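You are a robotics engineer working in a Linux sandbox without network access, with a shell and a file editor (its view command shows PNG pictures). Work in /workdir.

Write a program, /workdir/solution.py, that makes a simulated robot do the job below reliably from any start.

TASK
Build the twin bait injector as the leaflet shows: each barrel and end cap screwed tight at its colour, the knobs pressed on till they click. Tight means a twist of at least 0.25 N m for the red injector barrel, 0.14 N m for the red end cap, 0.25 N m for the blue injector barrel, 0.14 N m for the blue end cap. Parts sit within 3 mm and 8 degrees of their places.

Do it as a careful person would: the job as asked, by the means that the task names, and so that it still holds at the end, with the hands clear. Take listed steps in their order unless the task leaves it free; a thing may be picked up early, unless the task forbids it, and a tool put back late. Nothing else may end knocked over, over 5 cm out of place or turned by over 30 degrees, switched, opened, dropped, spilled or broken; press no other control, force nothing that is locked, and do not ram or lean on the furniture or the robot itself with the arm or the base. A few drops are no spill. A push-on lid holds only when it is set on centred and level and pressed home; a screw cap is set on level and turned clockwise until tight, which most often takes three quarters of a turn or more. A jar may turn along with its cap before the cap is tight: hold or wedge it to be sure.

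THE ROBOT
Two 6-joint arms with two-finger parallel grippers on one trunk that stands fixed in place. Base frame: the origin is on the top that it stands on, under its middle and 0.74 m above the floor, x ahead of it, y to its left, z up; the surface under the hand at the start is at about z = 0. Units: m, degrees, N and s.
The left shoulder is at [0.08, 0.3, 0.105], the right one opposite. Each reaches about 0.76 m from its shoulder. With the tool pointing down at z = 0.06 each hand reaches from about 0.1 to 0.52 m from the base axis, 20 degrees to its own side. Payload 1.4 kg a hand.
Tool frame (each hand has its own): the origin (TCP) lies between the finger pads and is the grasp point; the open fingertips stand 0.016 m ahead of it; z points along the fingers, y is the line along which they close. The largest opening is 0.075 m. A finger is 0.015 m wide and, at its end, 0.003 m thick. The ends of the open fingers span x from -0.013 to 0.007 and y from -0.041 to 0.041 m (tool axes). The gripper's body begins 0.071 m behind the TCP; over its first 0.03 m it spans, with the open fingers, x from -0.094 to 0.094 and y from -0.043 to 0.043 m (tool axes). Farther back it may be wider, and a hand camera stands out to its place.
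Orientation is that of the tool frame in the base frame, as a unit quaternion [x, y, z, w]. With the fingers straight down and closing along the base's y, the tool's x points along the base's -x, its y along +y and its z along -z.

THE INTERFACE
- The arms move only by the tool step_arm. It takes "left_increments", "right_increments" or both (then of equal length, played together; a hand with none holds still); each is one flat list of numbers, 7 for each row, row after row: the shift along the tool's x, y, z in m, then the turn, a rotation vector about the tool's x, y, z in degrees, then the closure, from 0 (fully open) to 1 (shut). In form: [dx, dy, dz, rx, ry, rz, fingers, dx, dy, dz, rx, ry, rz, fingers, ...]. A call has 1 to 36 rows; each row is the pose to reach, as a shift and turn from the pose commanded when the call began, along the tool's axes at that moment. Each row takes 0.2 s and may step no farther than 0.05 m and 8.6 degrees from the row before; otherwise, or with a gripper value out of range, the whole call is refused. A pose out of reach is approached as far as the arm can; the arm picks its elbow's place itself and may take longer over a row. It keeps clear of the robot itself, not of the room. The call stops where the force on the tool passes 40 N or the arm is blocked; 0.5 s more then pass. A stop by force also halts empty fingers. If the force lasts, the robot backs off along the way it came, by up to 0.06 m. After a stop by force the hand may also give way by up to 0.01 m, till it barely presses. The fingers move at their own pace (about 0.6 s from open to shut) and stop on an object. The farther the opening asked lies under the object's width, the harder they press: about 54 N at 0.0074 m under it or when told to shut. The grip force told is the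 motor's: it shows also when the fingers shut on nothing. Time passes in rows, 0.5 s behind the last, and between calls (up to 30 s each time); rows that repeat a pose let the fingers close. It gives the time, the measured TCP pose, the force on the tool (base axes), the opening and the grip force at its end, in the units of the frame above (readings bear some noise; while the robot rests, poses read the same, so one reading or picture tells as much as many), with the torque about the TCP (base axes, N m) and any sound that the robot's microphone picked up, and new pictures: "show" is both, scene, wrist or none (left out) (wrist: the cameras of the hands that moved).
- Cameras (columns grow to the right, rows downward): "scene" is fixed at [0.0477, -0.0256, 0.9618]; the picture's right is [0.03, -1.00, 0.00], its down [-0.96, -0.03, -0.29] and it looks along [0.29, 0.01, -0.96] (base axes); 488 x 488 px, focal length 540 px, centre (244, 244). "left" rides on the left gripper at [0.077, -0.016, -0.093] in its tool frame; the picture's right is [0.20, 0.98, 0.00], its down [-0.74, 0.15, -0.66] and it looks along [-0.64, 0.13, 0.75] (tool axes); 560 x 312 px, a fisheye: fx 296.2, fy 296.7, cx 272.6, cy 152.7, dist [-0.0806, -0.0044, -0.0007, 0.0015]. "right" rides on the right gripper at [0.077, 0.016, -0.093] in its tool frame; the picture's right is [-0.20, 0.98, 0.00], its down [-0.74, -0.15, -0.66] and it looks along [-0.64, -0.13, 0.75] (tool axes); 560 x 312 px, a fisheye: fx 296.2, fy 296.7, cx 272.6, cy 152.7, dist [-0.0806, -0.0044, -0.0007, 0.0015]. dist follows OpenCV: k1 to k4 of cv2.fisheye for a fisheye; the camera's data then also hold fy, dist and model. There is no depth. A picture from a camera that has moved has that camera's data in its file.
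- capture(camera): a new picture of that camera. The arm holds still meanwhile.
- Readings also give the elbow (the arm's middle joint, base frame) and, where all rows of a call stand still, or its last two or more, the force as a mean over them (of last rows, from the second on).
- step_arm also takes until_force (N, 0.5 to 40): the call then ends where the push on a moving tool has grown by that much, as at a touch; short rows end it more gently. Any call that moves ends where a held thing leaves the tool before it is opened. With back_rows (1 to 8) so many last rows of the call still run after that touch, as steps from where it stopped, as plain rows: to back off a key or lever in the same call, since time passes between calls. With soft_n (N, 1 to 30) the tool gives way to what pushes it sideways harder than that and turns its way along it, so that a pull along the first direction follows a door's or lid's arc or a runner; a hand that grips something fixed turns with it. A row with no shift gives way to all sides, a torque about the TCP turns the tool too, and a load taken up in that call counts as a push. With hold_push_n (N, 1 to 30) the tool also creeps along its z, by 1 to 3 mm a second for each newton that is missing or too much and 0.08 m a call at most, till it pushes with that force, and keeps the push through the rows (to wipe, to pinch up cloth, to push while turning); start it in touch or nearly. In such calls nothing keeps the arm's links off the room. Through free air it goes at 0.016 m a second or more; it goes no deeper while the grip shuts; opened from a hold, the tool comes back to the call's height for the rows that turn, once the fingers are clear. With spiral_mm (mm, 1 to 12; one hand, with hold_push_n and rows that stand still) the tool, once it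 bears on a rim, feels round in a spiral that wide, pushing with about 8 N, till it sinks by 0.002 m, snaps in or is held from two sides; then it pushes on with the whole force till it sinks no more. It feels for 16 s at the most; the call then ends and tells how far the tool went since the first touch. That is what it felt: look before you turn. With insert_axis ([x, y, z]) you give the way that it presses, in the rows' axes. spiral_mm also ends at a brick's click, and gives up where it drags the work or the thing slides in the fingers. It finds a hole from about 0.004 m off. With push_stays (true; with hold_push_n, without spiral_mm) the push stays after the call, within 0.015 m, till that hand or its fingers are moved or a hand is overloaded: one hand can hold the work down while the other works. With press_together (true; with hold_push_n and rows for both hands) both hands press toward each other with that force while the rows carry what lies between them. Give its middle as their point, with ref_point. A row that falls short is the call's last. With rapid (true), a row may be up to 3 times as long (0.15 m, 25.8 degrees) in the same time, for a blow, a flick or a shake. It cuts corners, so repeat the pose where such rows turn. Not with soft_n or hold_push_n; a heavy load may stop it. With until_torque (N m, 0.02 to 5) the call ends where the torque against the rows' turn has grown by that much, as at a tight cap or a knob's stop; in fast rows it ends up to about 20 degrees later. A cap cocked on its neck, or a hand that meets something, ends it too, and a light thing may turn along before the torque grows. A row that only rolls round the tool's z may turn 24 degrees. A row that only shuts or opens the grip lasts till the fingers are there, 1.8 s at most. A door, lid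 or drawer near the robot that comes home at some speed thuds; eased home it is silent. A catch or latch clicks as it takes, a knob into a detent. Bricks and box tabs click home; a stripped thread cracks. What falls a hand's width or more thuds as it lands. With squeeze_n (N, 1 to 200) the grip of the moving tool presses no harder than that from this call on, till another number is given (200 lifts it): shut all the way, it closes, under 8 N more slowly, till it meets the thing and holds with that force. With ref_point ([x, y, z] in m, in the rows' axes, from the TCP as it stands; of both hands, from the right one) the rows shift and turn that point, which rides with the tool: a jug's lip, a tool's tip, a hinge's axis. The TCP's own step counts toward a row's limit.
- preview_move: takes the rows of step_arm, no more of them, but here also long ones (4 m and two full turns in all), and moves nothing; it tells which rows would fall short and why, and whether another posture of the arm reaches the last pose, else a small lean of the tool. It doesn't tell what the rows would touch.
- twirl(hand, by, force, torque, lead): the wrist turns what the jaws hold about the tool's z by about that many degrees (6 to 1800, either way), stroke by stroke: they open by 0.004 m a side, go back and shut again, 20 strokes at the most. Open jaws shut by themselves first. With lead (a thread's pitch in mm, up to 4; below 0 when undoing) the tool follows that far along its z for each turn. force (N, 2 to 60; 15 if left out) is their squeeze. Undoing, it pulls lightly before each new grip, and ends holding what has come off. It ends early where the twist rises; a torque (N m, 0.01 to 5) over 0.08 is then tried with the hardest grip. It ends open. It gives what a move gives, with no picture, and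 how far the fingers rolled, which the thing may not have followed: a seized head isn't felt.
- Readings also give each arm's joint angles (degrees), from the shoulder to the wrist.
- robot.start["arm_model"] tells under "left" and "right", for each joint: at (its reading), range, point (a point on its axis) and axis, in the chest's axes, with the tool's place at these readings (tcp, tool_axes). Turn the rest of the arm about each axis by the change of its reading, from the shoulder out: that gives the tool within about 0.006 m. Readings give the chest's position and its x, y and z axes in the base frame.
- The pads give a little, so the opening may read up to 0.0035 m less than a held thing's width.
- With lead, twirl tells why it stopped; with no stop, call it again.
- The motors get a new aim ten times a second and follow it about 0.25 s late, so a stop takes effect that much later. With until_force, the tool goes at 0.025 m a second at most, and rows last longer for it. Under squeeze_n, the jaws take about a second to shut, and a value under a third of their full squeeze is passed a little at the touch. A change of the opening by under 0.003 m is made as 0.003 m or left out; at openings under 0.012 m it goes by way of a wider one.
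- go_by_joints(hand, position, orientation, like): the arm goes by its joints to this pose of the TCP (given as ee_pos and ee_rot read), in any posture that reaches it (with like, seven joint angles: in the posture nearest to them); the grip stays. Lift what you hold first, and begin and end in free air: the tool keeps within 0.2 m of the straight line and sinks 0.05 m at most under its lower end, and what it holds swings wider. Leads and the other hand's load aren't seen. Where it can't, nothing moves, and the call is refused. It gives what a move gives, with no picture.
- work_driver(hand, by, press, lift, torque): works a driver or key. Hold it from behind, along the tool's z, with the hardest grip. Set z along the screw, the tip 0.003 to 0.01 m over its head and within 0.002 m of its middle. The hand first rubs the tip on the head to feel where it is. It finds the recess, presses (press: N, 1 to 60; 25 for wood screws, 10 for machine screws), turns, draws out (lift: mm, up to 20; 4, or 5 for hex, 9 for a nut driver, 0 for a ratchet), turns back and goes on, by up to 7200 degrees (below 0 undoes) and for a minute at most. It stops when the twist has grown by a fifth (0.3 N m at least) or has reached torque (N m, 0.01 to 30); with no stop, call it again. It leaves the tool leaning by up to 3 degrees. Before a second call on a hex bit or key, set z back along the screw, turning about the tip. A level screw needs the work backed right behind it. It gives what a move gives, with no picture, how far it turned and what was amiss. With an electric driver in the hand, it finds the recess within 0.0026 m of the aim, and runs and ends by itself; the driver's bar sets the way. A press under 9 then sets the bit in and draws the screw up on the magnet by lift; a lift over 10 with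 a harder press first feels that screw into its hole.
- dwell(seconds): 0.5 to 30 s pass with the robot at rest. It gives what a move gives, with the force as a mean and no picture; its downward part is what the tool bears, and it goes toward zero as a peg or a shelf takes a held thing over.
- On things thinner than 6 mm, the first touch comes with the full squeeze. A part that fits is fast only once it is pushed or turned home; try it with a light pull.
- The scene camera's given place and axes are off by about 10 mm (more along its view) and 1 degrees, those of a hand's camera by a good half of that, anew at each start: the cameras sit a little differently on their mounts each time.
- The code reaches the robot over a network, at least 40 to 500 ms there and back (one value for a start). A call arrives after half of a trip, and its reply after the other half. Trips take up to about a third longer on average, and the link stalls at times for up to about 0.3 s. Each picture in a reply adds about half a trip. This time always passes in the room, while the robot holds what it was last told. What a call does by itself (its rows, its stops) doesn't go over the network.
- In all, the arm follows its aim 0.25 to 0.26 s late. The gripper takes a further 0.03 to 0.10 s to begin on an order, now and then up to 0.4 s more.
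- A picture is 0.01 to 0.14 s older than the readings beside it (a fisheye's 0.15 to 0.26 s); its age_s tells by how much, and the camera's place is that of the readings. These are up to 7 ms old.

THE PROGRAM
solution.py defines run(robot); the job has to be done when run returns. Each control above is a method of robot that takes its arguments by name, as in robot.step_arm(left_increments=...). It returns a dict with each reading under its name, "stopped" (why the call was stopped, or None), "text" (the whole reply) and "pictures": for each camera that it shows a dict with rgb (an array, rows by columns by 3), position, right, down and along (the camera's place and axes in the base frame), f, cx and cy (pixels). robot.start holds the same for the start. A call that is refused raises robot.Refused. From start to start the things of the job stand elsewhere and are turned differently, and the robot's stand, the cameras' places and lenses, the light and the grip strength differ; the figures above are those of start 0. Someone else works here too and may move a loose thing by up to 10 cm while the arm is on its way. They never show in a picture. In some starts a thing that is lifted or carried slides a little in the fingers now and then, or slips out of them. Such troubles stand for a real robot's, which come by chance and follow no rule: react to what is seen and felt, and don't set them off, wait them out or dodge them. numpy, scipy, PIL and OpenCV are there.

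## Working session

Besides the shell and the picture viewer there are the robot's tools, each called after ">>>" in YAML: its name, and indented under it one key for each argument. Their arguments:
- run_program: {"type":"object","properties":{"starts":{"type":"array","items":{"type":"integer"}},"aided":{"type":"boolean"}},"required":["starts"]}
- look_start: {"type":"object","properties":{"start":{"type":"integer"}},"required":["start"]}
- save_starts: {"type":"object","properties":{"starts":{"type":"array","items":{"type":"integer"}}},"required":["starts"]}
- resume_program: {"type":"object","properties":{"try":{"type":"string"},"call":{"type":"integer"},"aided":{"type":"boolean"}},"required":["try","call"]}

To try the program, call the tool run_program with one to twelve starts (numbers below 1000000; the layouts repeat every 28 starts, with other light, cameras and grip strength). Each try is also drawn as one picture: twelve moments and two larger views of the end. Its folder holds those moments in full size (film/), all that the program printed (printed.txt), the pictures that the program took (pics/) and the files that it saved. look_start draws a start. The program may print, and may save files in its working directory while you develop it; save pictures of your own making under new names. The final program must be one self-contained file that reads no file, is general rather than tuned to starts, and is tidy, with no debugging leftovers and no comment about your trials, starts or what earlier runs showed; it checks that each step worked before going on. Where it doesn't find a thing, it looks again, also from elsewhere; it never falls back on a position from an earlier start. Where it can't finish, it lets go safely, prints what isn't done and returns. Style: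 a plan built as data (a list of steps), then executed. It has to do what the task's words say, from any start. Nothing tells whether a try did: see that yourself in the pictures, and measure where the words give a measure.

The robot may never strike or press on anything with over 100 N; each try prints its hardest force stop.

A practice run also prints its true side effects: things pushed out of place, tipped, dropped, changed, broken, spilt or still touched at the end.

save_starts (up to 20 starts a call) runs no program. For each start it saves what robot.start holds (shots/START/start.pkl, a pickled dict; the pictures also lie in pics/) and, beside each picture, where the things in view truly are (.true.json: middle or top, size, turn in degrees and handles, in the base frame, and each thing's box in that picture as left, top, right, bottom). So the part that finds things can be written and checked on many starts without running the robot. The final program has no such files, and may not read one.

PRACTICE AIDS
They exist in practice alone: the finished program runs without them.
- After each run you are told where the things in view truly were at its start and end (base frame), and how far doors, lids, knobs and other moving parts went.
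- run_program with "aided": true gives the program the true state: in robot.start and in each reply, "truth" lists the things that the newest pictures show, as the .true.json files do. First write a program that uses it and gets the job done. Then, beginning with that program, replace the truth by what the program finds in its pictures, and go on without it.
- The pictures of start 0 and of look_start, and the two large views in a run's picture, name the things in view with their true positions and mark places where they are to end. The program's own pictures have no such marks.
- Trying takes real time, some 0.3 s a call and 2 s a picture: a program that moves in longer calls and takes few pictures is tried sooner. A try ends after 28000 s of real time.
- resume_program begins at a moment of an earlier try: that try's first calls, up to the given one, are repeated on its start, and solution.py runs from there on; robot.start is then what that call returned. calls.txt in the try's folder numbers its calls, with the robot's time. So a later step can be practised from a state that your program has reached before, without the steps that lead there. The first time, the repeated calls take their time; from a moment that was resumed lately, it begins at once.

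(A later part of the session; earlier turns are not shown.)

```bash
cd /workdir; ls; ls src dev; wc -l src/*.py; cat dev/build.sh dev/ed.py
```

```text
dev
pics
runs
shots
solution.py
src
start0
v
dev:
blockfit.py
blockfit2.py
build.sh
cal1.py
cover.py
cover2.py
crop.py
crops.py
dims.py
dims2.py
e1.py
e10.py
e11.py
e12.py
e13.py
e14.py
e15.py
e16.py
e17.py
e18.py
e19.py
e2.py
e20.py
e21.py
e22.py
e23.py
e24.py
e25.py
e3.py
e4.py
e5.py
e6.py
e7.py
e8.py
e9.py
ed.py
exp_base.py
fingerfit.py
h20.py
kin0.py
kinfit.py
layouts.py
lg.sh
logwrap.py
mate.py
mk.py
mont.py
noise.py
off.py
plot.py
prof.py
rec.py
selfc.py
selfc2.py
sm.sh
stat.py
stiff.py
t1.py
t2.py
t3.py
tall.py
tblock.py
tclose.py
tplan.py
tsurvey.py
util.py
vis0.py
vk.py
vpart.py
vs.py
w1.py
w2.py
x1.py
x2.py
x3.py
x4.py

src:
a_geo.py
b_shapes.py
c_vision.py
d_calib.py
e_find.py
f_room.py
g_arm.py
h_parts.py
i_bench.py
j_grips.py
k_skills.py
l_builder.py
m_plan.py
   202 src/a_geo.py
   187 src/b_shapes.py
   227 src/c_vision.py
   156 src/d_calib.py
   122 src/e_find.py
    63 src/f_room.py
   267 src/g_arm.py
   187 src/h_parts.py
   300 src/i_bench.py
   220 src/j_grips.py
   119 src/k_skills.py
   408 src/l_builder.py
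    71 src/m_plan.py
  2529 total
#!/bin/bash
# build.sh [dev files...]: src modules + the given dev files -> solution.py
cd /workdir; cat src/[a-y]_*.py "$@" > solution.py; python3 -c "import ast;ast.parse(open('solution.py').read())" && wc -l solution.py
def sub(path, old, new, count=1):
    path = '/workdir/src/' + path; t = open(path).read(); assert old in t, (path, old[:60]); open(path, 'w').write(t.replace(old, new, count))
def cut(path, start, end, new):
    path = '/workdir/src/' + path; t = open(path).read(); i = t.index(start); j = t.index(end, i) if end else len(t); open(path, 'w').write(t[:i] + new + t[j:])
```

```bash
cd /workdir; cat src/l_builder.py
```

```text
class Builder:
    """The skills that the plan's steps call on."""

    def __init__(self, robot):
        self.bench = Bench(robot)

    def look_around(self):
        self.bench.wake()
        self.bench.survey()

    def block_moves(self):
        """Ways to carry the block to a handy place with room around it, or else nearer to one; the best first."""
        bench = self.bench
        obstacles, start = bench.obstacles("block"), bench.calibration.pose_of("block")
        handy = [(x, y, yaw) for x in (198, 210, 222) for y in range(-45, 46, 15) for yaw in (-102, -90, -78, 78, 90, 102)]
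        nearer = [start + (x, y, yaw) for x in (-110, -80, -50) for y in (-40, 0, 40) for yaw in (-30, 0, 30)]
        for goals in np.array(handy, float), np.array(nearer):
            poses = shift(*goals[:, :2].T) @ rz(goals[:, 2])
            cells = ((apply(poses, BLOCK_SKIN)[..., :2] - CORNER) // CELL).astype(int)
            room = obstacles.distances(1)[cells[..., 0], cells[..., 1]].min(1)
            turns = wrap(goals[:, 2] - start[2])
            merits = (np.minimum(room, 60) / 12 - np.abs(goals[:, 0] - 212) / 30 - np.abs(goals[:, 1]) / 25
                      - np.abs(np.abs(wrap(goals[:, 2])) - 90) / 30 - np.abs(turns) / 90 - (wrap(goals[:, 2]) > 0))
            order = np.argsort(-merits)
            for k in order[room[order] > 12][:60]:
                for height in (24, 45, 70):
                    share = np.linspace(0, 1, int(max(norm(goals[k, :2] - start[:2]) / 12, abs(turns[k]) / 5)) + 4)
                    x, y, yaw = (start + np.outer((1 - np.cos(np.pi * share)) / 2, [*goals[k, :2] - start[:2], turns[k]])).T
                    way = shift(x, y, height) @ rz(yaw)
                    if obstacles.clearance(apply(way, BLOCK_SKIN), 14).min() < 7:
                        continue
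                    for grip, arm in product(BLOCK_GRIPS, bench.arms_for(start)):
                        q = arm.joints(np.concatenate([[bench.block], way, [poses[k]]]) @ grip)
                        if (joint_room(q).min() > 5 and q[:, 2].min() > 35
                                and arm.room(q, hand_cloud(arm.side, 66), obstacles, 8).min() >= 7):
                            yield arm, grip, way

    def move_block(self, arm, grip, way):
        bench, calibration = self.bench, self.bench.calibration
        way = inv(bench.block) @ way
        bench.use(arm).opening = 66
        arm.travel(arm.joints(arm.raised(bench.block @ grip, 60)), bench.obstacles())
        self.watch_block(arm)
        arm.glide(shift(z=6) @ bench.block @ grip, rest=0)
        arm.settle(bench.block @ grip, 1.5, 2)
        arm.jaws(0, 200)
        if abs(arm.width - BLOCK_WIDTH) > 5:
            raise Failure("the block was not gripped")
        tools, held = bench.block @ way @ grip, inv(arm.tool) @ bench.block
        lift = shift(z=np.linspace(-way[0, 2, 3], 0, 8))
        carried = np.concatenate([lift @ tools[0], tools, lift[::-1] @ tools[-1], np.repeat(lift[:1] @ tools[-1], 4, 0)])
        bearing = np.interp(np.arange(len(carried)), [-1, 3, len(carried) - 6, len(carried) - 1], [0, 1, 1, 0])
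        try:
            arm.follow(arm.joints(carried), force=BLOCK_WEIGHT * np.outer(bearing, UP))
        except Failure:
            arm.glide(shift(z=grip[2, 3] - arm.tool[2, 3]) @ arm.tool, step=5)
            raise
        finally:
            pose = arm.tool @ held
            calibration.set_landmark("block", *pose[:2, 3], heading(pose[:3, 0]), (5, 5, 3))
        log("  set down", calibration.pose_of("block"))
        arm.jaws(66)
        arm.rise(90)
        bench.view(arm, apply(bench.block, BLOCK.centre), 220, but=["block"])
        self.watch_block(arm)

    def bring_block(self):
        """Sets the block down where both arms can work on it."""
        for _ in range(3):
            if block_is_handy(*self.bench.calibration.pose_of("block")):
                return
            move = next(self.block_moves(), None)
            if move is None:
                break
            log("block", move[0].name, untwist(move[1]), self.bench.calibration.pose_of("block"), untwist(move[2][-1]))
            self.move_block(*move)
        raise Failure("the block could not be brought to a handy place")

    def watch_block(self, arm):
        """Makes sure that the block is where it is thought to be, with the other hand's help if need be."""
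        bench = self.bench
        shot = bench.look(arm)
        if not shot.shows("block"):
            shot = bench.view(arm.mate, apply(bench.block, BLOCK.centre), 220, but=["block", *bench.parts.values()], slant=55)
            bench.use(arm)
        if not shot.shows("block"):
            raise Failure("the block is not where it was")

    def take(self, part, transfer):
        bench, kind, arm = self.bench, part.kind, self.bench.use(transfer.arm)
        tool, planned, arm.opening = transfer.start @ inv(transfer.grip), part.pose, transfer.opening
        top = apply(part.pose, kind.rim)[:, 2].max()
        arm.travel(arm.joints(arm.raised(tool, max(top + 32 - tool[2, 3], 30))), bench.obstacles())
        if not bench.confirm(part, [bench.look(arm)], (2, 2, 0.8, 1, 1, 2), (6, 3, 2, 1.5)):
            raise Failure(f"the {part.name} is not where it was")
        part.pose = kind.levelled(part.pose)
        log("take", part.name, part.score, untwist(kind.motion(planned, part.pose))[3:], part.centre - apply(planned, kind.shape.centre))
        tool = kind.motion(planned, part.pose) @ tool
        (self.pinch_wall if kind.name == "ring" else self.grasp)(arm, part, tool)
        log("  gripped", arm.width, arm.force, transfer.width, untwist(inv(transfer.grip) @ arm.grip))
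        if not -5 < arm.width - transfer.width < 3 or arm.force < 1:
            raise Failure(f"the {part.name} was not gripped")
        arm.held, arm.held_width, part.handled = part, arm.width, True
        if kind.name == "ring":
            arm.hoist(4)
        self.lift_out(arm)
        self.watch_held(arm, [bench.look(arm)])

    def lift_out(self, arm):
        """Lifts the held part off whatever it stands on or sits in."""
        part = arm.held
        place = (inv(self.bench.seat(part)) @ arm.tool @ arm.grip)[:3, 3]
        engaged = HANDLING[part.kind.name].entry + 12 - place[2] if norm(place[:2]) < 15 else 0
        arm.rise(arm.tool[2, 3] + max(engaged, 35), step=6, rest=4)

    def grasp(self, arm, part, tool):
        arm.glide(shift(z=6) @ tool, step=6, rest=0)
        arm.settle(tool, 1.0, 4)
        arm.grip = between_fingers(inv(arm.tool) @ part.pose, part.kind)
        arm.jaws(0, HANDLING[part.kind.name].squeeze)

    def pinch_wall(self, arm, part, tool):
        """Lowers the fingers astride a ring's wall till they touch down, and closes them on it."""
        arm.glide(shift(z=9) @ tool, step=6, rest=0)
        arm.settle(tool, 0.7, 6, 3)
        arm.dip(5.5)
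        arm.grip = inv(tool) @ part.pose
        arm.jaws(RING_WALL - 2.1, HANDLING["ring"].squeeze)

    def watch_held(self, arm, shots):
        """Measures how the held part sits in the fingers."""
        part, tool = arm.held, arm.tool
        doubt = (1.5, 0.7, 2, 4, 4, 0.5) if part.kind.name == "ring" else (1.3, 0.5, 1.3, 0.5, 2.5, 0.5)
        pose, share = refit_pose(part.kind.shape, tool @ arm.grip, shots, self.bench.things(part) + arm.hand(), doubt, tool[:3, :3])
        log("  held", share, untwist(inv(arm.grip) @ inv(tool) @ pose))
        if share < 0.4:
            raise Failure(f"the {part.name} is not seen in the fingers")
        part.pose, arm.grip = pose, inv(tool) @ pose

    def carry(self, arm, station):
        """Brings the held part over a station; gives the pose for it there and the opening to let it go with."""
        width = arm.width + 1
        for higher in (0, 2, 4):
            raised = station.moved_to(shift(z=higher) @ station.pose)
            _, pose, opening = raised.best(arm.grip, width, raised.promise(arm.grip[None], np.array([width]))[0], 0.3)
            if pose is not None:
                hover = shift(z=station.rise - higher) @ pose @ inv(arm.grip)
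                arm.travel(arm.joints(arm.raised(hover, 15)), station.obstacles, rest=0)
                arm.glide(hover, step=5)
                return pose, opening
        raise NoWay(f"the {arm.held.name} cannot be set down with this grip")

    def let_go(self, arm, opening):
        part, part.pose = arm.held, arm.tool @ arm.grip
        arm.jaws(opening)
        arm.held = None
        arm.rise(max(arm.tool[2, 3], apply(part.pose, part.kind.rim)[:, 2].max()) + 32, step=6, rest=4)

    def set_down(self, arm, station):
        pose, opening = self.carry(arm, station)
        with suppress(Failure):
            self.watch_held(arm, [self.bench.look(arm)])
        arm.glide(shift(z=6) @ pose @ inv(arm.grip), step=5)
        arm.glide(shift(z=-1.5) @ pose @ inv(arm.grip), step=2, push=1)
        self.let_go(arm, opening)

    def sight(self, arm, part, height=None):
        """Pictures of a part at the block from both hands, brought in line with the parts that it goes onto.

        With a height, the free hand first finds a place from which it sees the part so far above its seat.
        """
        bench, watcher = self.bench, arm.mate
        guides = [bench.parts[name] for name in part.guides]
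        shots = [bench.look(arm)]
        if height is not None:
            ends = apply(bench.seat(part), [[x * (not part.kind.round), 0, height] for x in (-BOSS_X, BOSS_X)])
            with suppress(NoWay):
                shots.append(bench.view(watcher, ends[np.argmax(ends[:, 1] * watcher.side)], 190, shots, [part, *guides], 65,
                                        (-70, -45, -20, 20)))
        if len(shots) < 2:
            shots.append(bench.look(watcher))
        found = any(shot.shows("block") for shot in shots)
        for shot in shots if guides else ():
            fits = [fit_pose(guide.kind.shape, guide.pose, [shot], bench.things(guide) + arm.hand() + watcher.hand(),
                             (0.8, 0.8, 0.5, 0.2, 0.2, 0.1), (3, 2, 1.5), slack=0.01) for guide in guides]
            errors = [pose[:3, 3] - guide.pose[:3, 3] for guide, (pose, share) in zip(guides, fits) if share > 0.4]
            log("  guides", np.array([share for _, share in fits]), errors, round(shot.shares.get("block", 0), 2))
            if errors:
                shot.settle(*shift(*-np.mean(errors, 0)) @ np.array([shot.tool, shot.camera]))
                found = True
        if not found:
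            raise Failure("the block is not where it was")
        return shots

    def line_up(self, arm, station):
        """Brings the held part over its seat and measures its grip; gives the descent and the opening to let go with."""
        part = arm.held
        pose, opening = self.carry(arm, station)
        descent = Descent(self.bench, arm, pose)
        self.watch_held(arm, self.sight(arm, part, HANDLING[part.kind.name].entry + 8))
        return descent, opening

    def pass_gate(self, descent, gate):
        """Lowers the held part through a tight fit by sight; where it lands on the rim, it tries around."""
        arm, play = descent.arm, HANDLING[descent.part.kind.name].play
        arm.glide(descent.tool(gate + 8), step=4, rest=0)
        for attempt in range(10):
            descent.settle(gate, 1.0, 1, 3.5)
            self.watch_held(arm, self.sight(arm, descent.part))
            descent.aside = apply(rz(137 * attempt), [play * np.clip(attempt - 1, 0, 4) ** 0.5, 0, 0])[:2]
            descent.settle(gate, 0.45 * play, 7, 3.5)
            arm.dip(descent.height - gate + 5, arm.grip[:3, 3])
            log("  dipped", gate, descent.height - gate, untwist(inv(descent.tool(descent.height)) @ arm.tool))
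            if descent.height < gate - 2.5:
                return
            self.bench.calibration.loosen("block", (0.3, 0.3, 0.2))
        raise Failure(f"the {descent.part.name} does not go into its place")

    def insert(self, descent):
        handling = HANDLING[descent.part.kind.name]
        if handling.entry > handling.gates[0]:
            descent.settle(handling.entry, 1.5, 3, 4)
        for gate in handling.gates:
            self.pass_gate(descent, gate)
        descent.arm.glide(descent.tool(handling.drop), step=3, push=1)
        log("  lowered", descent.height - handling.drop, untwist(inv(descent.tool(descent.height)) @ descent.arm.tool))

    def press_home(self, descent):
        """Presses the held part down ever harder; true once it is heard to click."""
        arm, clicked = descent.arm, False
        arm.jaws(0, 200)
        for force in (6, 12, 16, 20, 24, 28, 32):
            arm.follow([arm.joints(descent.tool(descent.height - 1))], rest=3, force=-force * UP)
            clicked = any(sound in arm.reply.get("heard", "") for sound in ("snap", "click"))
            log("  press", force, descent.height, arm.reply.get("heard"))
            if clicked:
                break
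        arm.play([arm.q + arm.loading(arm.q, 0 * UP)] * 3)
        return clicked

    def hang(self, descent):
        """Centres a ring over its boss, as low as the finger inside it clears the insert."""
        arm = descent.arm

        def lowest():
            return INSERT_TOP + 2.8 - apply(descent.tool(0), FINGERTIPS)[2]

        arm.glide(descent.tool(lowest() + 7), step=4, rest=0)
        descent.settle(lowest() + 2, 1.0, 1, 0)
        self.watch_held(arm, self.sight(arm, descent.part))
        descent.settle(lowest(), 0.4, 9, 0)

    def seated(self, part, arm, proud=0.0):
        """Whether the part is seen on its seat, at most so much too high; where it is seen is noted."""
        bench = self.bench
        bench.calibration.loosen("block", (0.5, 0.5, 0.3))
        for height in (None, part.kind.shape.centre[2]):
            part.fitted, part.pose = part.seat @ shift(z=proud), bench.seat(part) @ shift(z=proud)
            shots = self.sight(arm, part, height)
            hands = arm.hand() + arm.mate.hand()
            pose, share = refit_pose(part.kind.shape, part.pose, shots, bench.things(part) + hands, (0.7, 0.7, 2, 2, 2, 1))
            off = inv(bench.seat(part)) @ pose
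            log("check", part.name, share, untwist(off), truth_of(part))
            upright = norm(off[:2, 2]) < max(0.08, 2 / part.kind.shape.radius)
            if share > 0.45 and upright and norm(off[:2, 3]) < 2 and -2 < off[2, 3] < proud + 1.7:
                part.fitted = part.seat @ shift(z=np.clip(off[2, 3], 0, proud))
                break
            part.fitted = None
        part.pose = pose if share > 0.45 else None
        bench.use(arm)
        return part.fitted is not None

    def press_ring(self, arm, part):
        """Pushes a ring that sits askew on its boss down, with the fingers astride the boss; true once it is seated."""
        bench = self.bench
        for dips in (3, 3, 4):
            if part.pose is None or norm(part.centre[:2] - bench.seat(part)[:2, 3]) > 5:
                break
            tools = (shift(*bench.seat(part)[:2, 3], BOSS_TOP + 17)
                     @ rz(heading(part.pose[:3, 2]) + np.array([90, -90, 60, -60, 120, -120])) @ DOWN)
            tool, arm.opening = tools[np.argmax(joint_room(arm.joints(tools)) > 4)], 28
            arm.travel(arm.joints(shift(z=20) @ tool), bench.obstacles(part))
            self.sight(arm, part, 15)
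            tool[:2, 3] = bench.seat(part)[:2, 3]
            arm.settle(tool, 0.5, 6, 5)
            for _ in range(dips):
                arm.dip(5)
            log("   pressed", (arm.tool - tool)[:3, 3])
            arm.rise(INSERT_TOP + 35, step=6, rest=4)
            if self.seated(part, arm):
                return True
        return False

    def best_thread(self, part):
        """The way of turning a part that gives the longest strokes."""
        threads = []
        for arm in self.bench.arms_for(part.centre):
            with suppress(NoWay):
                threads.append(Thread(self.bench, arm, part))
        if not threads:
            raise NoWay(f"no hand has room to turn the {part.name}")
        return max(threads, key=lambda thread: thread.last - thread.first + 0.8 * part.centre[1] * thread.arm.side)

    def screw(self, name, twist):
        """Turns a part clockwise, stroke by stroke, until it withstands the twist."""
        bench, part, turned, tight = self.bench, self.bench.parts[name], 0, False
        thread = self.best_thread(part)
        arm = bench.use(thread.arm)
        log("screw", part.name, arm.name, thread.first, thread.last, thread.easiest)
        arm.opening = thread.width + 11
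        arm.travel(arm.joints(arm.raised(thread.tools(thread.first), thread.hover)), bench.obstacles())
        self.watch_block(arm)
        arm.glide(arm.raised(thread.tools(thread.first), 28), step=6, rest=0)
        arm.glide(thread.tools(thread.first), step=5)
        while turned < 1800 and not tight:
            thread.grip(thread.first, 25)
            free = thread.stroke()
            turned += max(thread.roll - thread.first, 30)
            log("  stroke", free, thread.roll, turned, untwist(inv(thread.tools(thread.roll)) @ arm.tool))
            thread.release()
            if not free:
                thread.grip(thread.easiest, 200)
                tight = thread.tighten(twist)
                arm.play([arm.q] * 2)
                thread.release()
        arm.rise(arm.tool[2, 3] + thread.hover, step=6, rest=4)
        if not (self.seated(part, arm) and tight):
            raise Failure(f"the {name} is not screwed home")

    def fetch(self, name):
        """Gets a part into a hand in a grip that serves to fit it; gives the transfer."""
        part = self.bench.parts[name]
        for _ in range(5):
            self.bench.locate(part)
            transfer = plan_transfer(self.bench, part)
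            log("plan", name, transfer.arm.name, transfer.merit, transfer.sink.watch, transfer.sink.pose[:3, 3], untwist(transfer.grip))
            self.take(part, transfer)
            if transfer.sink.watch:
                return transfer
            self.set_down(transfer.arm, transfer.sink)
        raise Failure(f"the {name} could not be turned the right way")

    def is_on_seat(self, part):
        """Whether an earlier try has left a part on its seat."""
        bench, seat = self.bench, self.bench.seat(part)
        if not part.handled or part.pose is not None and norm(part.pose[:2, 3] - seat[:2, 3]) > 8:
            return False
        arm = bench.use(bench.arms_for(seat[:3, 3])[0])
        bench.view(arm, apply(seat, part.kind.shape.centre), 170, but=[part], heights=(0, -40))
        return self.seated(part, arm, HANDLING[part.kind.name].proud) or part.kind.name == "ring" and self.press_ring(arm, part)

    def fit(self, name):
        """Puts a part on its seat."""
        part = self.bench.parts[name]
        if self.is_on_seat(part):
            return
        transfer = self.fetch(name)
        arm, kind = transfer.arm, part.kind.name
        descent, opening = self.line_up(arm, transfer.sink)
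        (self.hang if kind == "ring" else self.insert)(descent)
        clicked = kind == "knob" and self.press_home(descent)
        self.let_go(arm, opening)
        if self.seated(part, arm, HANDLING[kind].proud) or clicked and self.seated(part, arm, 2):
            return
        if kind == "ring" and self.press_ring(arm, part):
            return
        if kind == "ring" and part.pose is None:
            self.catch_clinging(arm, part)
        raise Failure(f"the {name} does not sit in its place")

    def catch_clinging(self, arm, part):
        """A ring that is nowhere near its seat may still cling to a finger."""
        arm.jaws(RING_WALL - 2.1, HANDLING["ring"].squeeze)
        if arm.still_holds():
            arm.held, part.pose = part, arm.tool @ arm.grip

    def put_aside(self, arm):
        """Sets the held part down on the bare table."""
        part, obstacles = arm.held, self.bench.obstacles(beside=arm.mate)
        for tilt in (0, 90, 180):
            for spot in free_spots(arm, obstacles, 3):
                for way in range(0, 360, 45 if tilt == 90 else 360 if part.kind.round else 60):
                    slack = 15 if tilt == 90 else HANDLING[part.kind.name].slack
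                    with suppress(NoWay):
                        return self.set_down(arm, Station(arm, part.kind, resting(part.kind, spot, way, tilt), obstacles, slack=slack))
        raise NoWay(f"no place was found for the {part.name}")

    def clear_hands(self):
        """Empties the hands safely and takes them away from the work, the less engaged one first."""
        bench = self.bench
        for arm in sorted(bench.arms.values(), key=lambda arm: (arm.held is not None, -norm(arm.tool[:3, 3] - bench.block[:3, 3]))):
            if arm.held and not arm.still_holds():
                arm.held.pose, arm.held = None, None
            if arm.held:
                self.lift_out(arm)
                self.put_aside(arm)
            elif np.abs(arm.aim - mirrored(PARK, arm.side)).max() > 3:
                arm.jaws(max(arm.opening, arm.width + 10))
                arm.rise(min(arm.tool[2, 3] + 70, 215), step=6, rest=4)
            bench.park(arm)

    def recover(self):
        """Starts afresh after a mishap."""
        self.clear_hands()
        if self.bench.surveyed:
            self.bench.resurvey()
```

```bash
cd /workdir; cat src/i_bench.py src/m_plan.py
```

```text
# ---------------------------------------------------------------- what is known of the bench

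PARK = np.array([20, 0, 85, 60, 0, 0.0])
SURVEY = np.array([[33, 5, 88, 70, -35, 110], [30, -25, 110, 85, -35, 110], [15, -10, 100, 70, -35, 110],
                   [-8, 5, 88, 85, -20, 45], [-22, 5, 88, 85, -20, 45], [-30, -10, 100, 85, 0, 0],
                   [-30, 5, 88, 85, 35, -110], [-10, 5, 88, 85, 35, -110], [5, -18, 105, 85, 35, -110],
                   [10, -10, 100, 85, 0, 0]], float)
HIGH_SURVEY = np.array([[0, 5, 90, 80, 40, -80], [-8, 5, 88, 85, 45, -90], [-15, -25, 115, 85, 40, -110], [-45, -30, 115, 80, 30, -110],
                        [-25, -25, 98, 70, 0, 0], [-10, -15, 110, 55, -40, 90], [10, -30, 115, 80, -30, 110],
                        [10, -15, 110, 75, -40, 100], [20, 0, 95, 75, -50, 60]], float)
LEANS = [(0, 0)] + [(lean, way) for lean in (20, 40, 60) for way in range(0, 360, 30)]
VIEW_TURNS = np.array([rz(way) @ ry(lean) @ rz(roll) @ DOWN for lean, way in LEANS for roll in range(0, 360, 20)])


def mirrored(q, side):
    return q * [side, 1, 1, 1, side, side]


def clear_of_fingers(points):
    """Whether points in a hand camera's frame are in its picture, above or beside the open fingers."""
    across, down = np.degrees(np.moveaxis(np.arcsin(unit(points)[..., :2]), -1, 0))
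    return (points[..., 2] > 0) & (np.abs(across) < 45) & (-25 < down) & (down < np.where(np.abs(across) > 24, 16, -8))


class Bench:
    """The arms, and what their cameras have shown of the things on the table."""

    def __init__(self, robot):
        self.calibration = Calibration()
        self.arms = {name: Arm(robot, name, self.calibration) for name in SIDES}
        self.arms["left"].mate, self.arms["right"].mate = self.arms["right"], self.arms["left"]
        self.parts = parts_list()
        self.fixed, self.clutter = [(MAST, np.eye(4))], np.zeros(EXTENT, np.float32)
        self.overview, self.sweeps, self.surveyed = [], 0, False
        self.random, self.setbacks = np.random.default_rng(0), 0

    def whim(self, count):
        """Random merits that grow with the setbacks in a step, so that a new try goes another way."""
        return 0.6 * min(self.setbacks, 3) * self.random.normal(size=count)

    @property
    def block(self):
        return self.calibration.landmark("block")

    def seat(self, part):
        return self.block @ part.seat

    def loose(self, *but):
        return [(part.kind.shape, part.pose) for part in self.parts.values() if part.pose is not None and part not in but]

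    def things(self, *but):
        landmarks = [(LANDMARKS[name], self.calibration.landmark(name)) for name in sorted(self.calibration.known)
                     if name not in but]
        return self.fixed + landmarks + self.loose(*but)

    def obstacles(self, *but, beside=None):
        things = self.things(*but, *(arm.held for arm in self.arms.values()))
        return Obstacles(things + (beside.keep_out() if beside else []), self.clutter)

    def ground(self):
        """What loose parts can rest on."""
        slabs = [(SLAB, self.calibration.landmark(f"{name} board")) for name in SIDES]
        fitted = [(part.kind.shape, part.pose) for part in self.parts.values() if part.fitted is not None]
        return Obstacles(slabs + [(BLOCK, self.block)] + fitted, 0 * self.clutter, widened=False)

    def wake(self):
        """Raises the hands and learns how each camera sits, from the fingers seen against the wall."""
        for arm in self.arms.values():
            arm.follow(arm.paced([arm.q, arm.q - [0, 10, 0, 0, 0, 0], np.array([arm.q[0], *PARK[1:]])]), rest=0)
            arm.aim, arm.tracked = mirrored(PARK, arm.side), False
            arm.retrack()
            for swing in (0, -12, 5, -25):
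                arm.follow(arm.paced([arm.q, mirrored(PARK + [swing, 0, 0, 0, 0, 0], arm.side)]))
                if self.calibration.fit_fingers(arm.picture()) > 0.6:
                    break

    def sweep(self, arm):
        """Pictures of one side of the table; later sweeps keep higher, and differ from one another."""
        shots, building = [], any(part.handled for part in self.parts.values())
        postures = HIGH_SURVEY if building or self.sweeps % 4 > 1 else SURVEY
        swing = (0, 4, -4)[self.sweeps // 2 % 3]
        self.sweeps += 1
        for q in mirrored(postures + [swing, 0, 0, 0, 0, 0], arm.side):
            arm.follow(arm.paced([arm.q, q]))
            shots.append(arm.picture())
        arm.follow(arm.paced([arm.q, mirrored(PARK, arm.side)]), rest=0)
        if arm.gains is None:
            casts = [cast for cast in map(table_cast, (shot.raw for shot in shots)) if cast is not None]
            arm.gains = np.median(casts, 0) if casts else np.ones(3)
        for shot in shots:
            shot.gains = arm.gains
            shot.settle(*self.calibration.place(shot, self.calibration.state))
        return shots

    def find_landmarks(self, names, shots):
        """Finds these landmarks anew; a place whose edges do not fit is passed over for the next best."""
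        calibration, others = self.calibration, self.fixed + self.loose()
        for shot in shots:
            shot.ignore()
        allowed = {name: Obstacles(self.fixed, 0 * self.clutter).height(GRID, 16) == 0 for name in names}
        state, covariance = calibration.state.copy(), calibration.covariance.copy()
        for _ in range(4):
            calibration.state, calibration.covariance = state.copy(), covariance.copy()
            for name in names:
                found = (seek_block(shots, allowed[name]) if name == "block"
                         else seek_board(shots, allowed[name], SIDES[name.split()[0]]))
                calibration.set_landmark(name, *found[1:], (12, 12, 5))
            calibration.update(shots, others)
            doubtful = [name for name in names if sum(shot.shares.get(name, 0) > 0.6 for shot in shots) < 2]
            if not doubtful:
                return
            for name in doubtful:
                allowed[name] &= norm(GRID - calibration.landmark(name)[:2, 3]) > 30
        calibration.state, calibration.covariance = state, covariance
        calibration.known -= set(names)
        raise Failure(f"the {doubtful[0]} was not found")

    def survey(self):
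        """Looks over the whole table for the first time."""
        shots = self.overview = [shot for arm in self.arms.values() for shot in self.sweep(arm)]
        self.find_landmarks(["left board", "right board"], shots)
        self.fixed = [(MAST, np.eye(4)), (LEAFLET, seek_leaflet(shots))]
        self.find_landmarks(["block"], shots)
        for part in self.parts.values():
            part.pose = None if part.home is None else self.calibration.landmark(f"{part.side} board") @ part.home
        self.take_stock(shots)
        for kind in ("insert", "knob"):
            left, right = (self.parts[f"{kind} at {colour}"] for colour in ("red", "blue"))
            if (0 if left.pose is None else left.pose[1, 3]) < (0 if right.pose is None else right.pose[1, 3]):
                left.pose, right.pose = right.pose, left.pose
        self.surveyed = True

    def resurvey(self):
        """Looks over the table again and finds anew whatever is not where it was."""
        self.overview = []
        for arm in self.arms.values():
            self.park(arm)
        shots = self.overview = [shot for arm in self.arms.values() for shot in self.sweep(arm)]
        self.calibration.update(shots, self.loose())
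        for name in [name for name in LANDMARKS if sum(shot.shows(name) for shot in shots) < 2]:
            before = self.calibration.landmark(name)
            self.find_landmarks([name], shots)
            for part in self.parts.values():
                if part.pose is not None and LANDMARKS[name].distance(apply(inv(before), [*part.centre[:2], 10])) < 0:
                    part.pose = self.calibration.landmark(name) @ inv(before) @ part.pose
        self.take_stock(shots)

    def take_stock(self, shots):
        """Finds the parts that are not yet fitted, and then what else is in the way."""
        missing = [part for part in self.parts.values() if part.fitted is None and not self.confirm(part, shots)]
        for part in missing:
            part.pose = None
        for part in missing:
            self.seek(part, shots)
        for shot in shots:
            shot.ignore()
        self.clutter = seek_clutter(shots, self.things())

    def lookalikes(self, part):
        """What else has the part's colour, and the leaflet, which has them all."""
        family = {"black": "dark", "grey": "pale"}
        things = self.things(part) + [(mark, self.block) for mark in BLOCK_MARKS]
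        things += [(shape, self.calibration.landmark(f"{name} board")) for name, shape in SOCKETS.items()]
        wanted = family.get(part.kind.shape.colour, part.kind.shape.colour)
        return self.fixed + [(shape, pose) for shape, pose in things if family.get(shape.colour, shape.colour) == wanted]

    def confirm(self, part, shots, sigma=(2, 2, 1, 1, 1, 2), reaches=(3, 3, 2, 1.5)):
        """Whether the shots show the part about where it is thought to be; its pose is refined if so."""
        if part.pose is None:
            return False
        for shot in shots:
            shot.ignore()
        shots = shots_of(part.centre, shots, 5) if len(shots) > 1 else shots
        pose, share = fit_pose(part.kind.shape, part.pose, shots, self.things(part), sigma, reaches)
        part.score = share
        if share > 0.4:
            part.pose = pose
        return share > 0.4

    def seek(self, part, shots, wrong=()):
        """Searches the shots for a part; its pose is None if it is not found."""
        walls = Obstacles([], self.clutter, widened=False)
        for shot in shots:
            shot.ignore(self.lookalikes(part))
            shot.mask = shot.mask * (walls.height(shot.footprints()) < 200)
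        allowed = (GRID[..., 0] > 90) & (walls.distances(200) > 40)
        for place in wrong:
            allowed &= norm(GRID - place[:2]) > 10
        score, pose = seek_part(part.kind, shots, self.things(part), self.ground(), allowed)
        part.score = score
        part.pose = pose if score > 0.25 else None
        return part.pose is not None

    def look(self, arm):
        shot = arm.picture()
        if arm.held:
            arm.held.pose = arm.tool @ arm.grip
        self.calibration.update([shot], self.loose() + arm.mate.hand())
        log("  look", {name: round(float(share), 2) for name, share in shot.shares.items()}, self.calibration.state[self.calibration.index["block"]])
        for part in self.parts.values():
            if part.fitted is not None:
                part.pose = self.block @ part.fitted
        if arm.held:
            arm.held.pose = shot.tool @ arm.grip
        shot.ignore()
        return shot

    def arms_for(self, point):
        """The arms that may work at a point, the nearer one first."""
        return sorted((arm for arm in self.arms.values() if point[1] * arm.side > -170), key=lambda arm: -point[1] * arm.side)

    def park(self, arm):
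        """Takes an arm to its resting place; with a wide berth of the other arm, if there is room for one."""
        goal = mirrored(PARK, arm.side)
        if np.abs(arm.aim - goal).max() > 3:
            try:
                arm.travel(goal, self.obstacles(beside=arm.mate), rest=0)
            except NoWay:
                arm.travel(goal, Obstacles(self.things(arm.held) + arm.mate.hand(), self.clutter), rest=0)

    def use(self, arm):
        """Gets the other arm out of this one's way."""
        self.park(arm.mate)
        return arm

    def inspect(self, part):
        """Looks at a part from several sides until its pose is beyond doubt; gives the shots."""
        kind, shots, place = part.kind, [], part.centre
        arm = self.use(self.arms_for(place)[0])
        for slant in (50, 50, 20, 55, 40):
            shots.append(self.view(arm, place, 120 + kind.shape.radius, shots, [part], slant))
            shots[-1].ignore(self.lookalikes(part))
            if len(shots) > 1:
                fits = identify(kind, place, shots[-4:], self.things(part), self.ground(), [part.pose])
                merit, pose = fits[0]
                rival = max([other for other, odd in fits if angle_between(odd[:3, 2], pose[:3, 2]) > 25], default=0)
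                log("inspect", part.name, len(shots), merit, rival, pose[:3, 3], angle_between(pose[:3, 2], UP), heading(pose[:3, 2]))
                if merit > 0.62 - 0.03 * len(shots) and merit - rival > 0.21 - 0.035 * len(shots):
                    part.pose = kind.levelled(pose)
                    return shots
                if merit < 0.25:
                    break
                place = apply(pose, kind.shape.centre)
        part.pose = None
        return shots

    def locate(self, part):
        """Makes sure of where a part lies, and searches for it if it is not where it was."""
        shots, wrong = [], []
        for _ in range(5):
            if part.pose is None and not (shots and self.seek(part, shots, wrong)):
                self.resurvey()
                if not self.seek(part, self.overview, wrong[1:]):
                    continue
            wrong.append(part.centre)
            shots = self.inspect(part)
            if part.pose is not None:
                under = np.kron(norm(GRID - part.centre[:2]) < part.kind.shape.radius + 12, np.ones((CELL, CELL), bool))
                self.clutter[under & (self.clutter < 200)] = 0
                return
        raise Failure(f"the {part.name} was not found")

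    def view(self, arm, point, distance, earlier=(), but=(), slant=40, heights=(0,)):
        """Takes a picture of a point from about this distance, and from another side than earlier shots.

        What is at the given heights over the point is kept in the picture too, as far as can be.
        """
        mount, obstacles = self.calibration.mount(arm.name), self.obstacles(beside=arm.mate)
        turns, aside, farther = (grid.ravel() for grid in np.meshgrid(np.arange(len(VIEW_TURNS)), (0, -25, 25), (1, 1.2, 1.5, 1.9)))
        rays = apply(twist(np.outer(aside, [0, 0, 0, *mount[:3, 1]])), unit([0, 0, 60] - mount[:3, 3]))
        tools = VIEW_TURNS[turns]
        sights = -np.einsum("nij,nj->ni", tools[:, :3, :3], rays)
        eyes = point + sights * distance * farther[:, None]
        tools[:, :3, 3] = eyes - apply(tools, mount[:3, 3])
        q = arm.joints(tools)
        merit = (-distance * farther / 30 - np.abs(q - arm.q).max(1) / 60 - np.abs(aside) / 30
                 - np.abs(angle_between(sights, UP) - slant) / 12 + self.whim(len(q)) / 2)
        merit += 5 * clear_of_fingers(apply(inv(tools @ mount), point + np.outer(heights, UP))).mean(1)
        if earlier:
            merit += np.min([np.minimum(angle_between(sights, shot.camera[:3, 3] - point), 65) for shot in earlier], 0) / 10
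        if arm.mate.held:
            merit -= 6 * np.abs(sights @ arm.mate.tool[:3, 1]) ** 2
        order = np.flatnonzero(joint_room(q) > 4)
        order = order[np.argsort(-merit[order])]
        spots = point + 6 * np.vstack([np.eye(3), -np.eye(3)[:2]])
        screens = [(shape, inv(pose)) for shape, pose in self.things(*but) + arm.mate.hand()]

        def hidden(k):
            return max(shape.hides(apply(back, spots), apply(back, eyes[k]), start=0.06).sum() for shape, back in screens)

        for most in (1, 3):
            roomy = (k for batch in np.array_split(order, len(order) // 40 + 1)
                     for k in batch[arm.room(q[batch], arm.cloud(), obstacles, 12) >= 11])
            for k in islice((k for k in roomy if hidden(k) <= most), 6):
                with suppress(NoWay):
                    arm.travel(q[k], obstacles)
                    return self.look(arm)
        raise NoWay("no free view was found")


# ---------------------------------------------------------------- the plan

Step = namedtuple("Step", "skill arguments")
MOST_TRIES = 6

PLAN = [
    Step("look_around", ()),
    Step("bring_block", ()),
    Step("fit", ("insert at red",)),
    Step("fit", ("insert at blue",)),
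    Step("fit", ("ring at red",)),
    Step("fit", ("ring at blue",)),
    Step("fit", ("red barrel",)),
    Step("screw", ("red barrel", 0.25)),
    Step("fit", ("blue barrel",)),
    Step("screw", ("blue barrel", 0.25)),
    Step("fit", ("brace",)),
    Step("fit", ("rod at red",)),
    Step("fit", ("rod at blue",)),
    Step("fit", ("red cap",)),
    Step("screw", ("red cap", 0.14)),
    Step("fit", ("blue cap",)),
    Step("screw", ("blue cap", 0.14)),
    Step("fit", ("link",)),
    Step("fit", ("knob at red",)),
    Step("fit", ("knob at blue",)),
    Step("clear_hands", ()),
]


def title(step):
    return " ".join([step.skill.replace("_", " "), *step.arguments[:1]])


def execute(plan, builder):
    """Does the steps in order, each until it has worked or has failed too often; gives those left undone."""
    done, failures, shaken = set(), Counter(), False
    while len(done) < len(plan):
        step = next(step for step in plan if step not in done)
        if failures[step] >= MOST_TRIES:
            break
        builder.bench.setbacks = failures[step]
        try:
            if shaken:
                builder.recover()
            log("STEP", title(step))
            getattr(builder, step.skill)(*step.arguments)
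            done.add(step)
            shaken = False
            checkpoint(builder, title(step))
        except Exception as trouble:
            print(f"{title(step)}: {trouble}")
            log("TROUBLE", title(step), repr(trouble)[:200], "" if isinstance(trouble, Failure) else traceback.format_exc()[-900:])
            failures[step] += 1
            shaken = True
            if step.skill == "screw":
                done.discard(Step("fit", step.arguments[:1]))
    return [step for step in plan if step not in done]


def run(robot):
    builder = Builder(robot)
    undone = execute(PLAN, builder)
    if undone:
        with suppress(Exception):
            builder.clear_hands()
        print("Not done:", "; ".join(map(title, undone)))
    else:
        print("The injector is built.")
```

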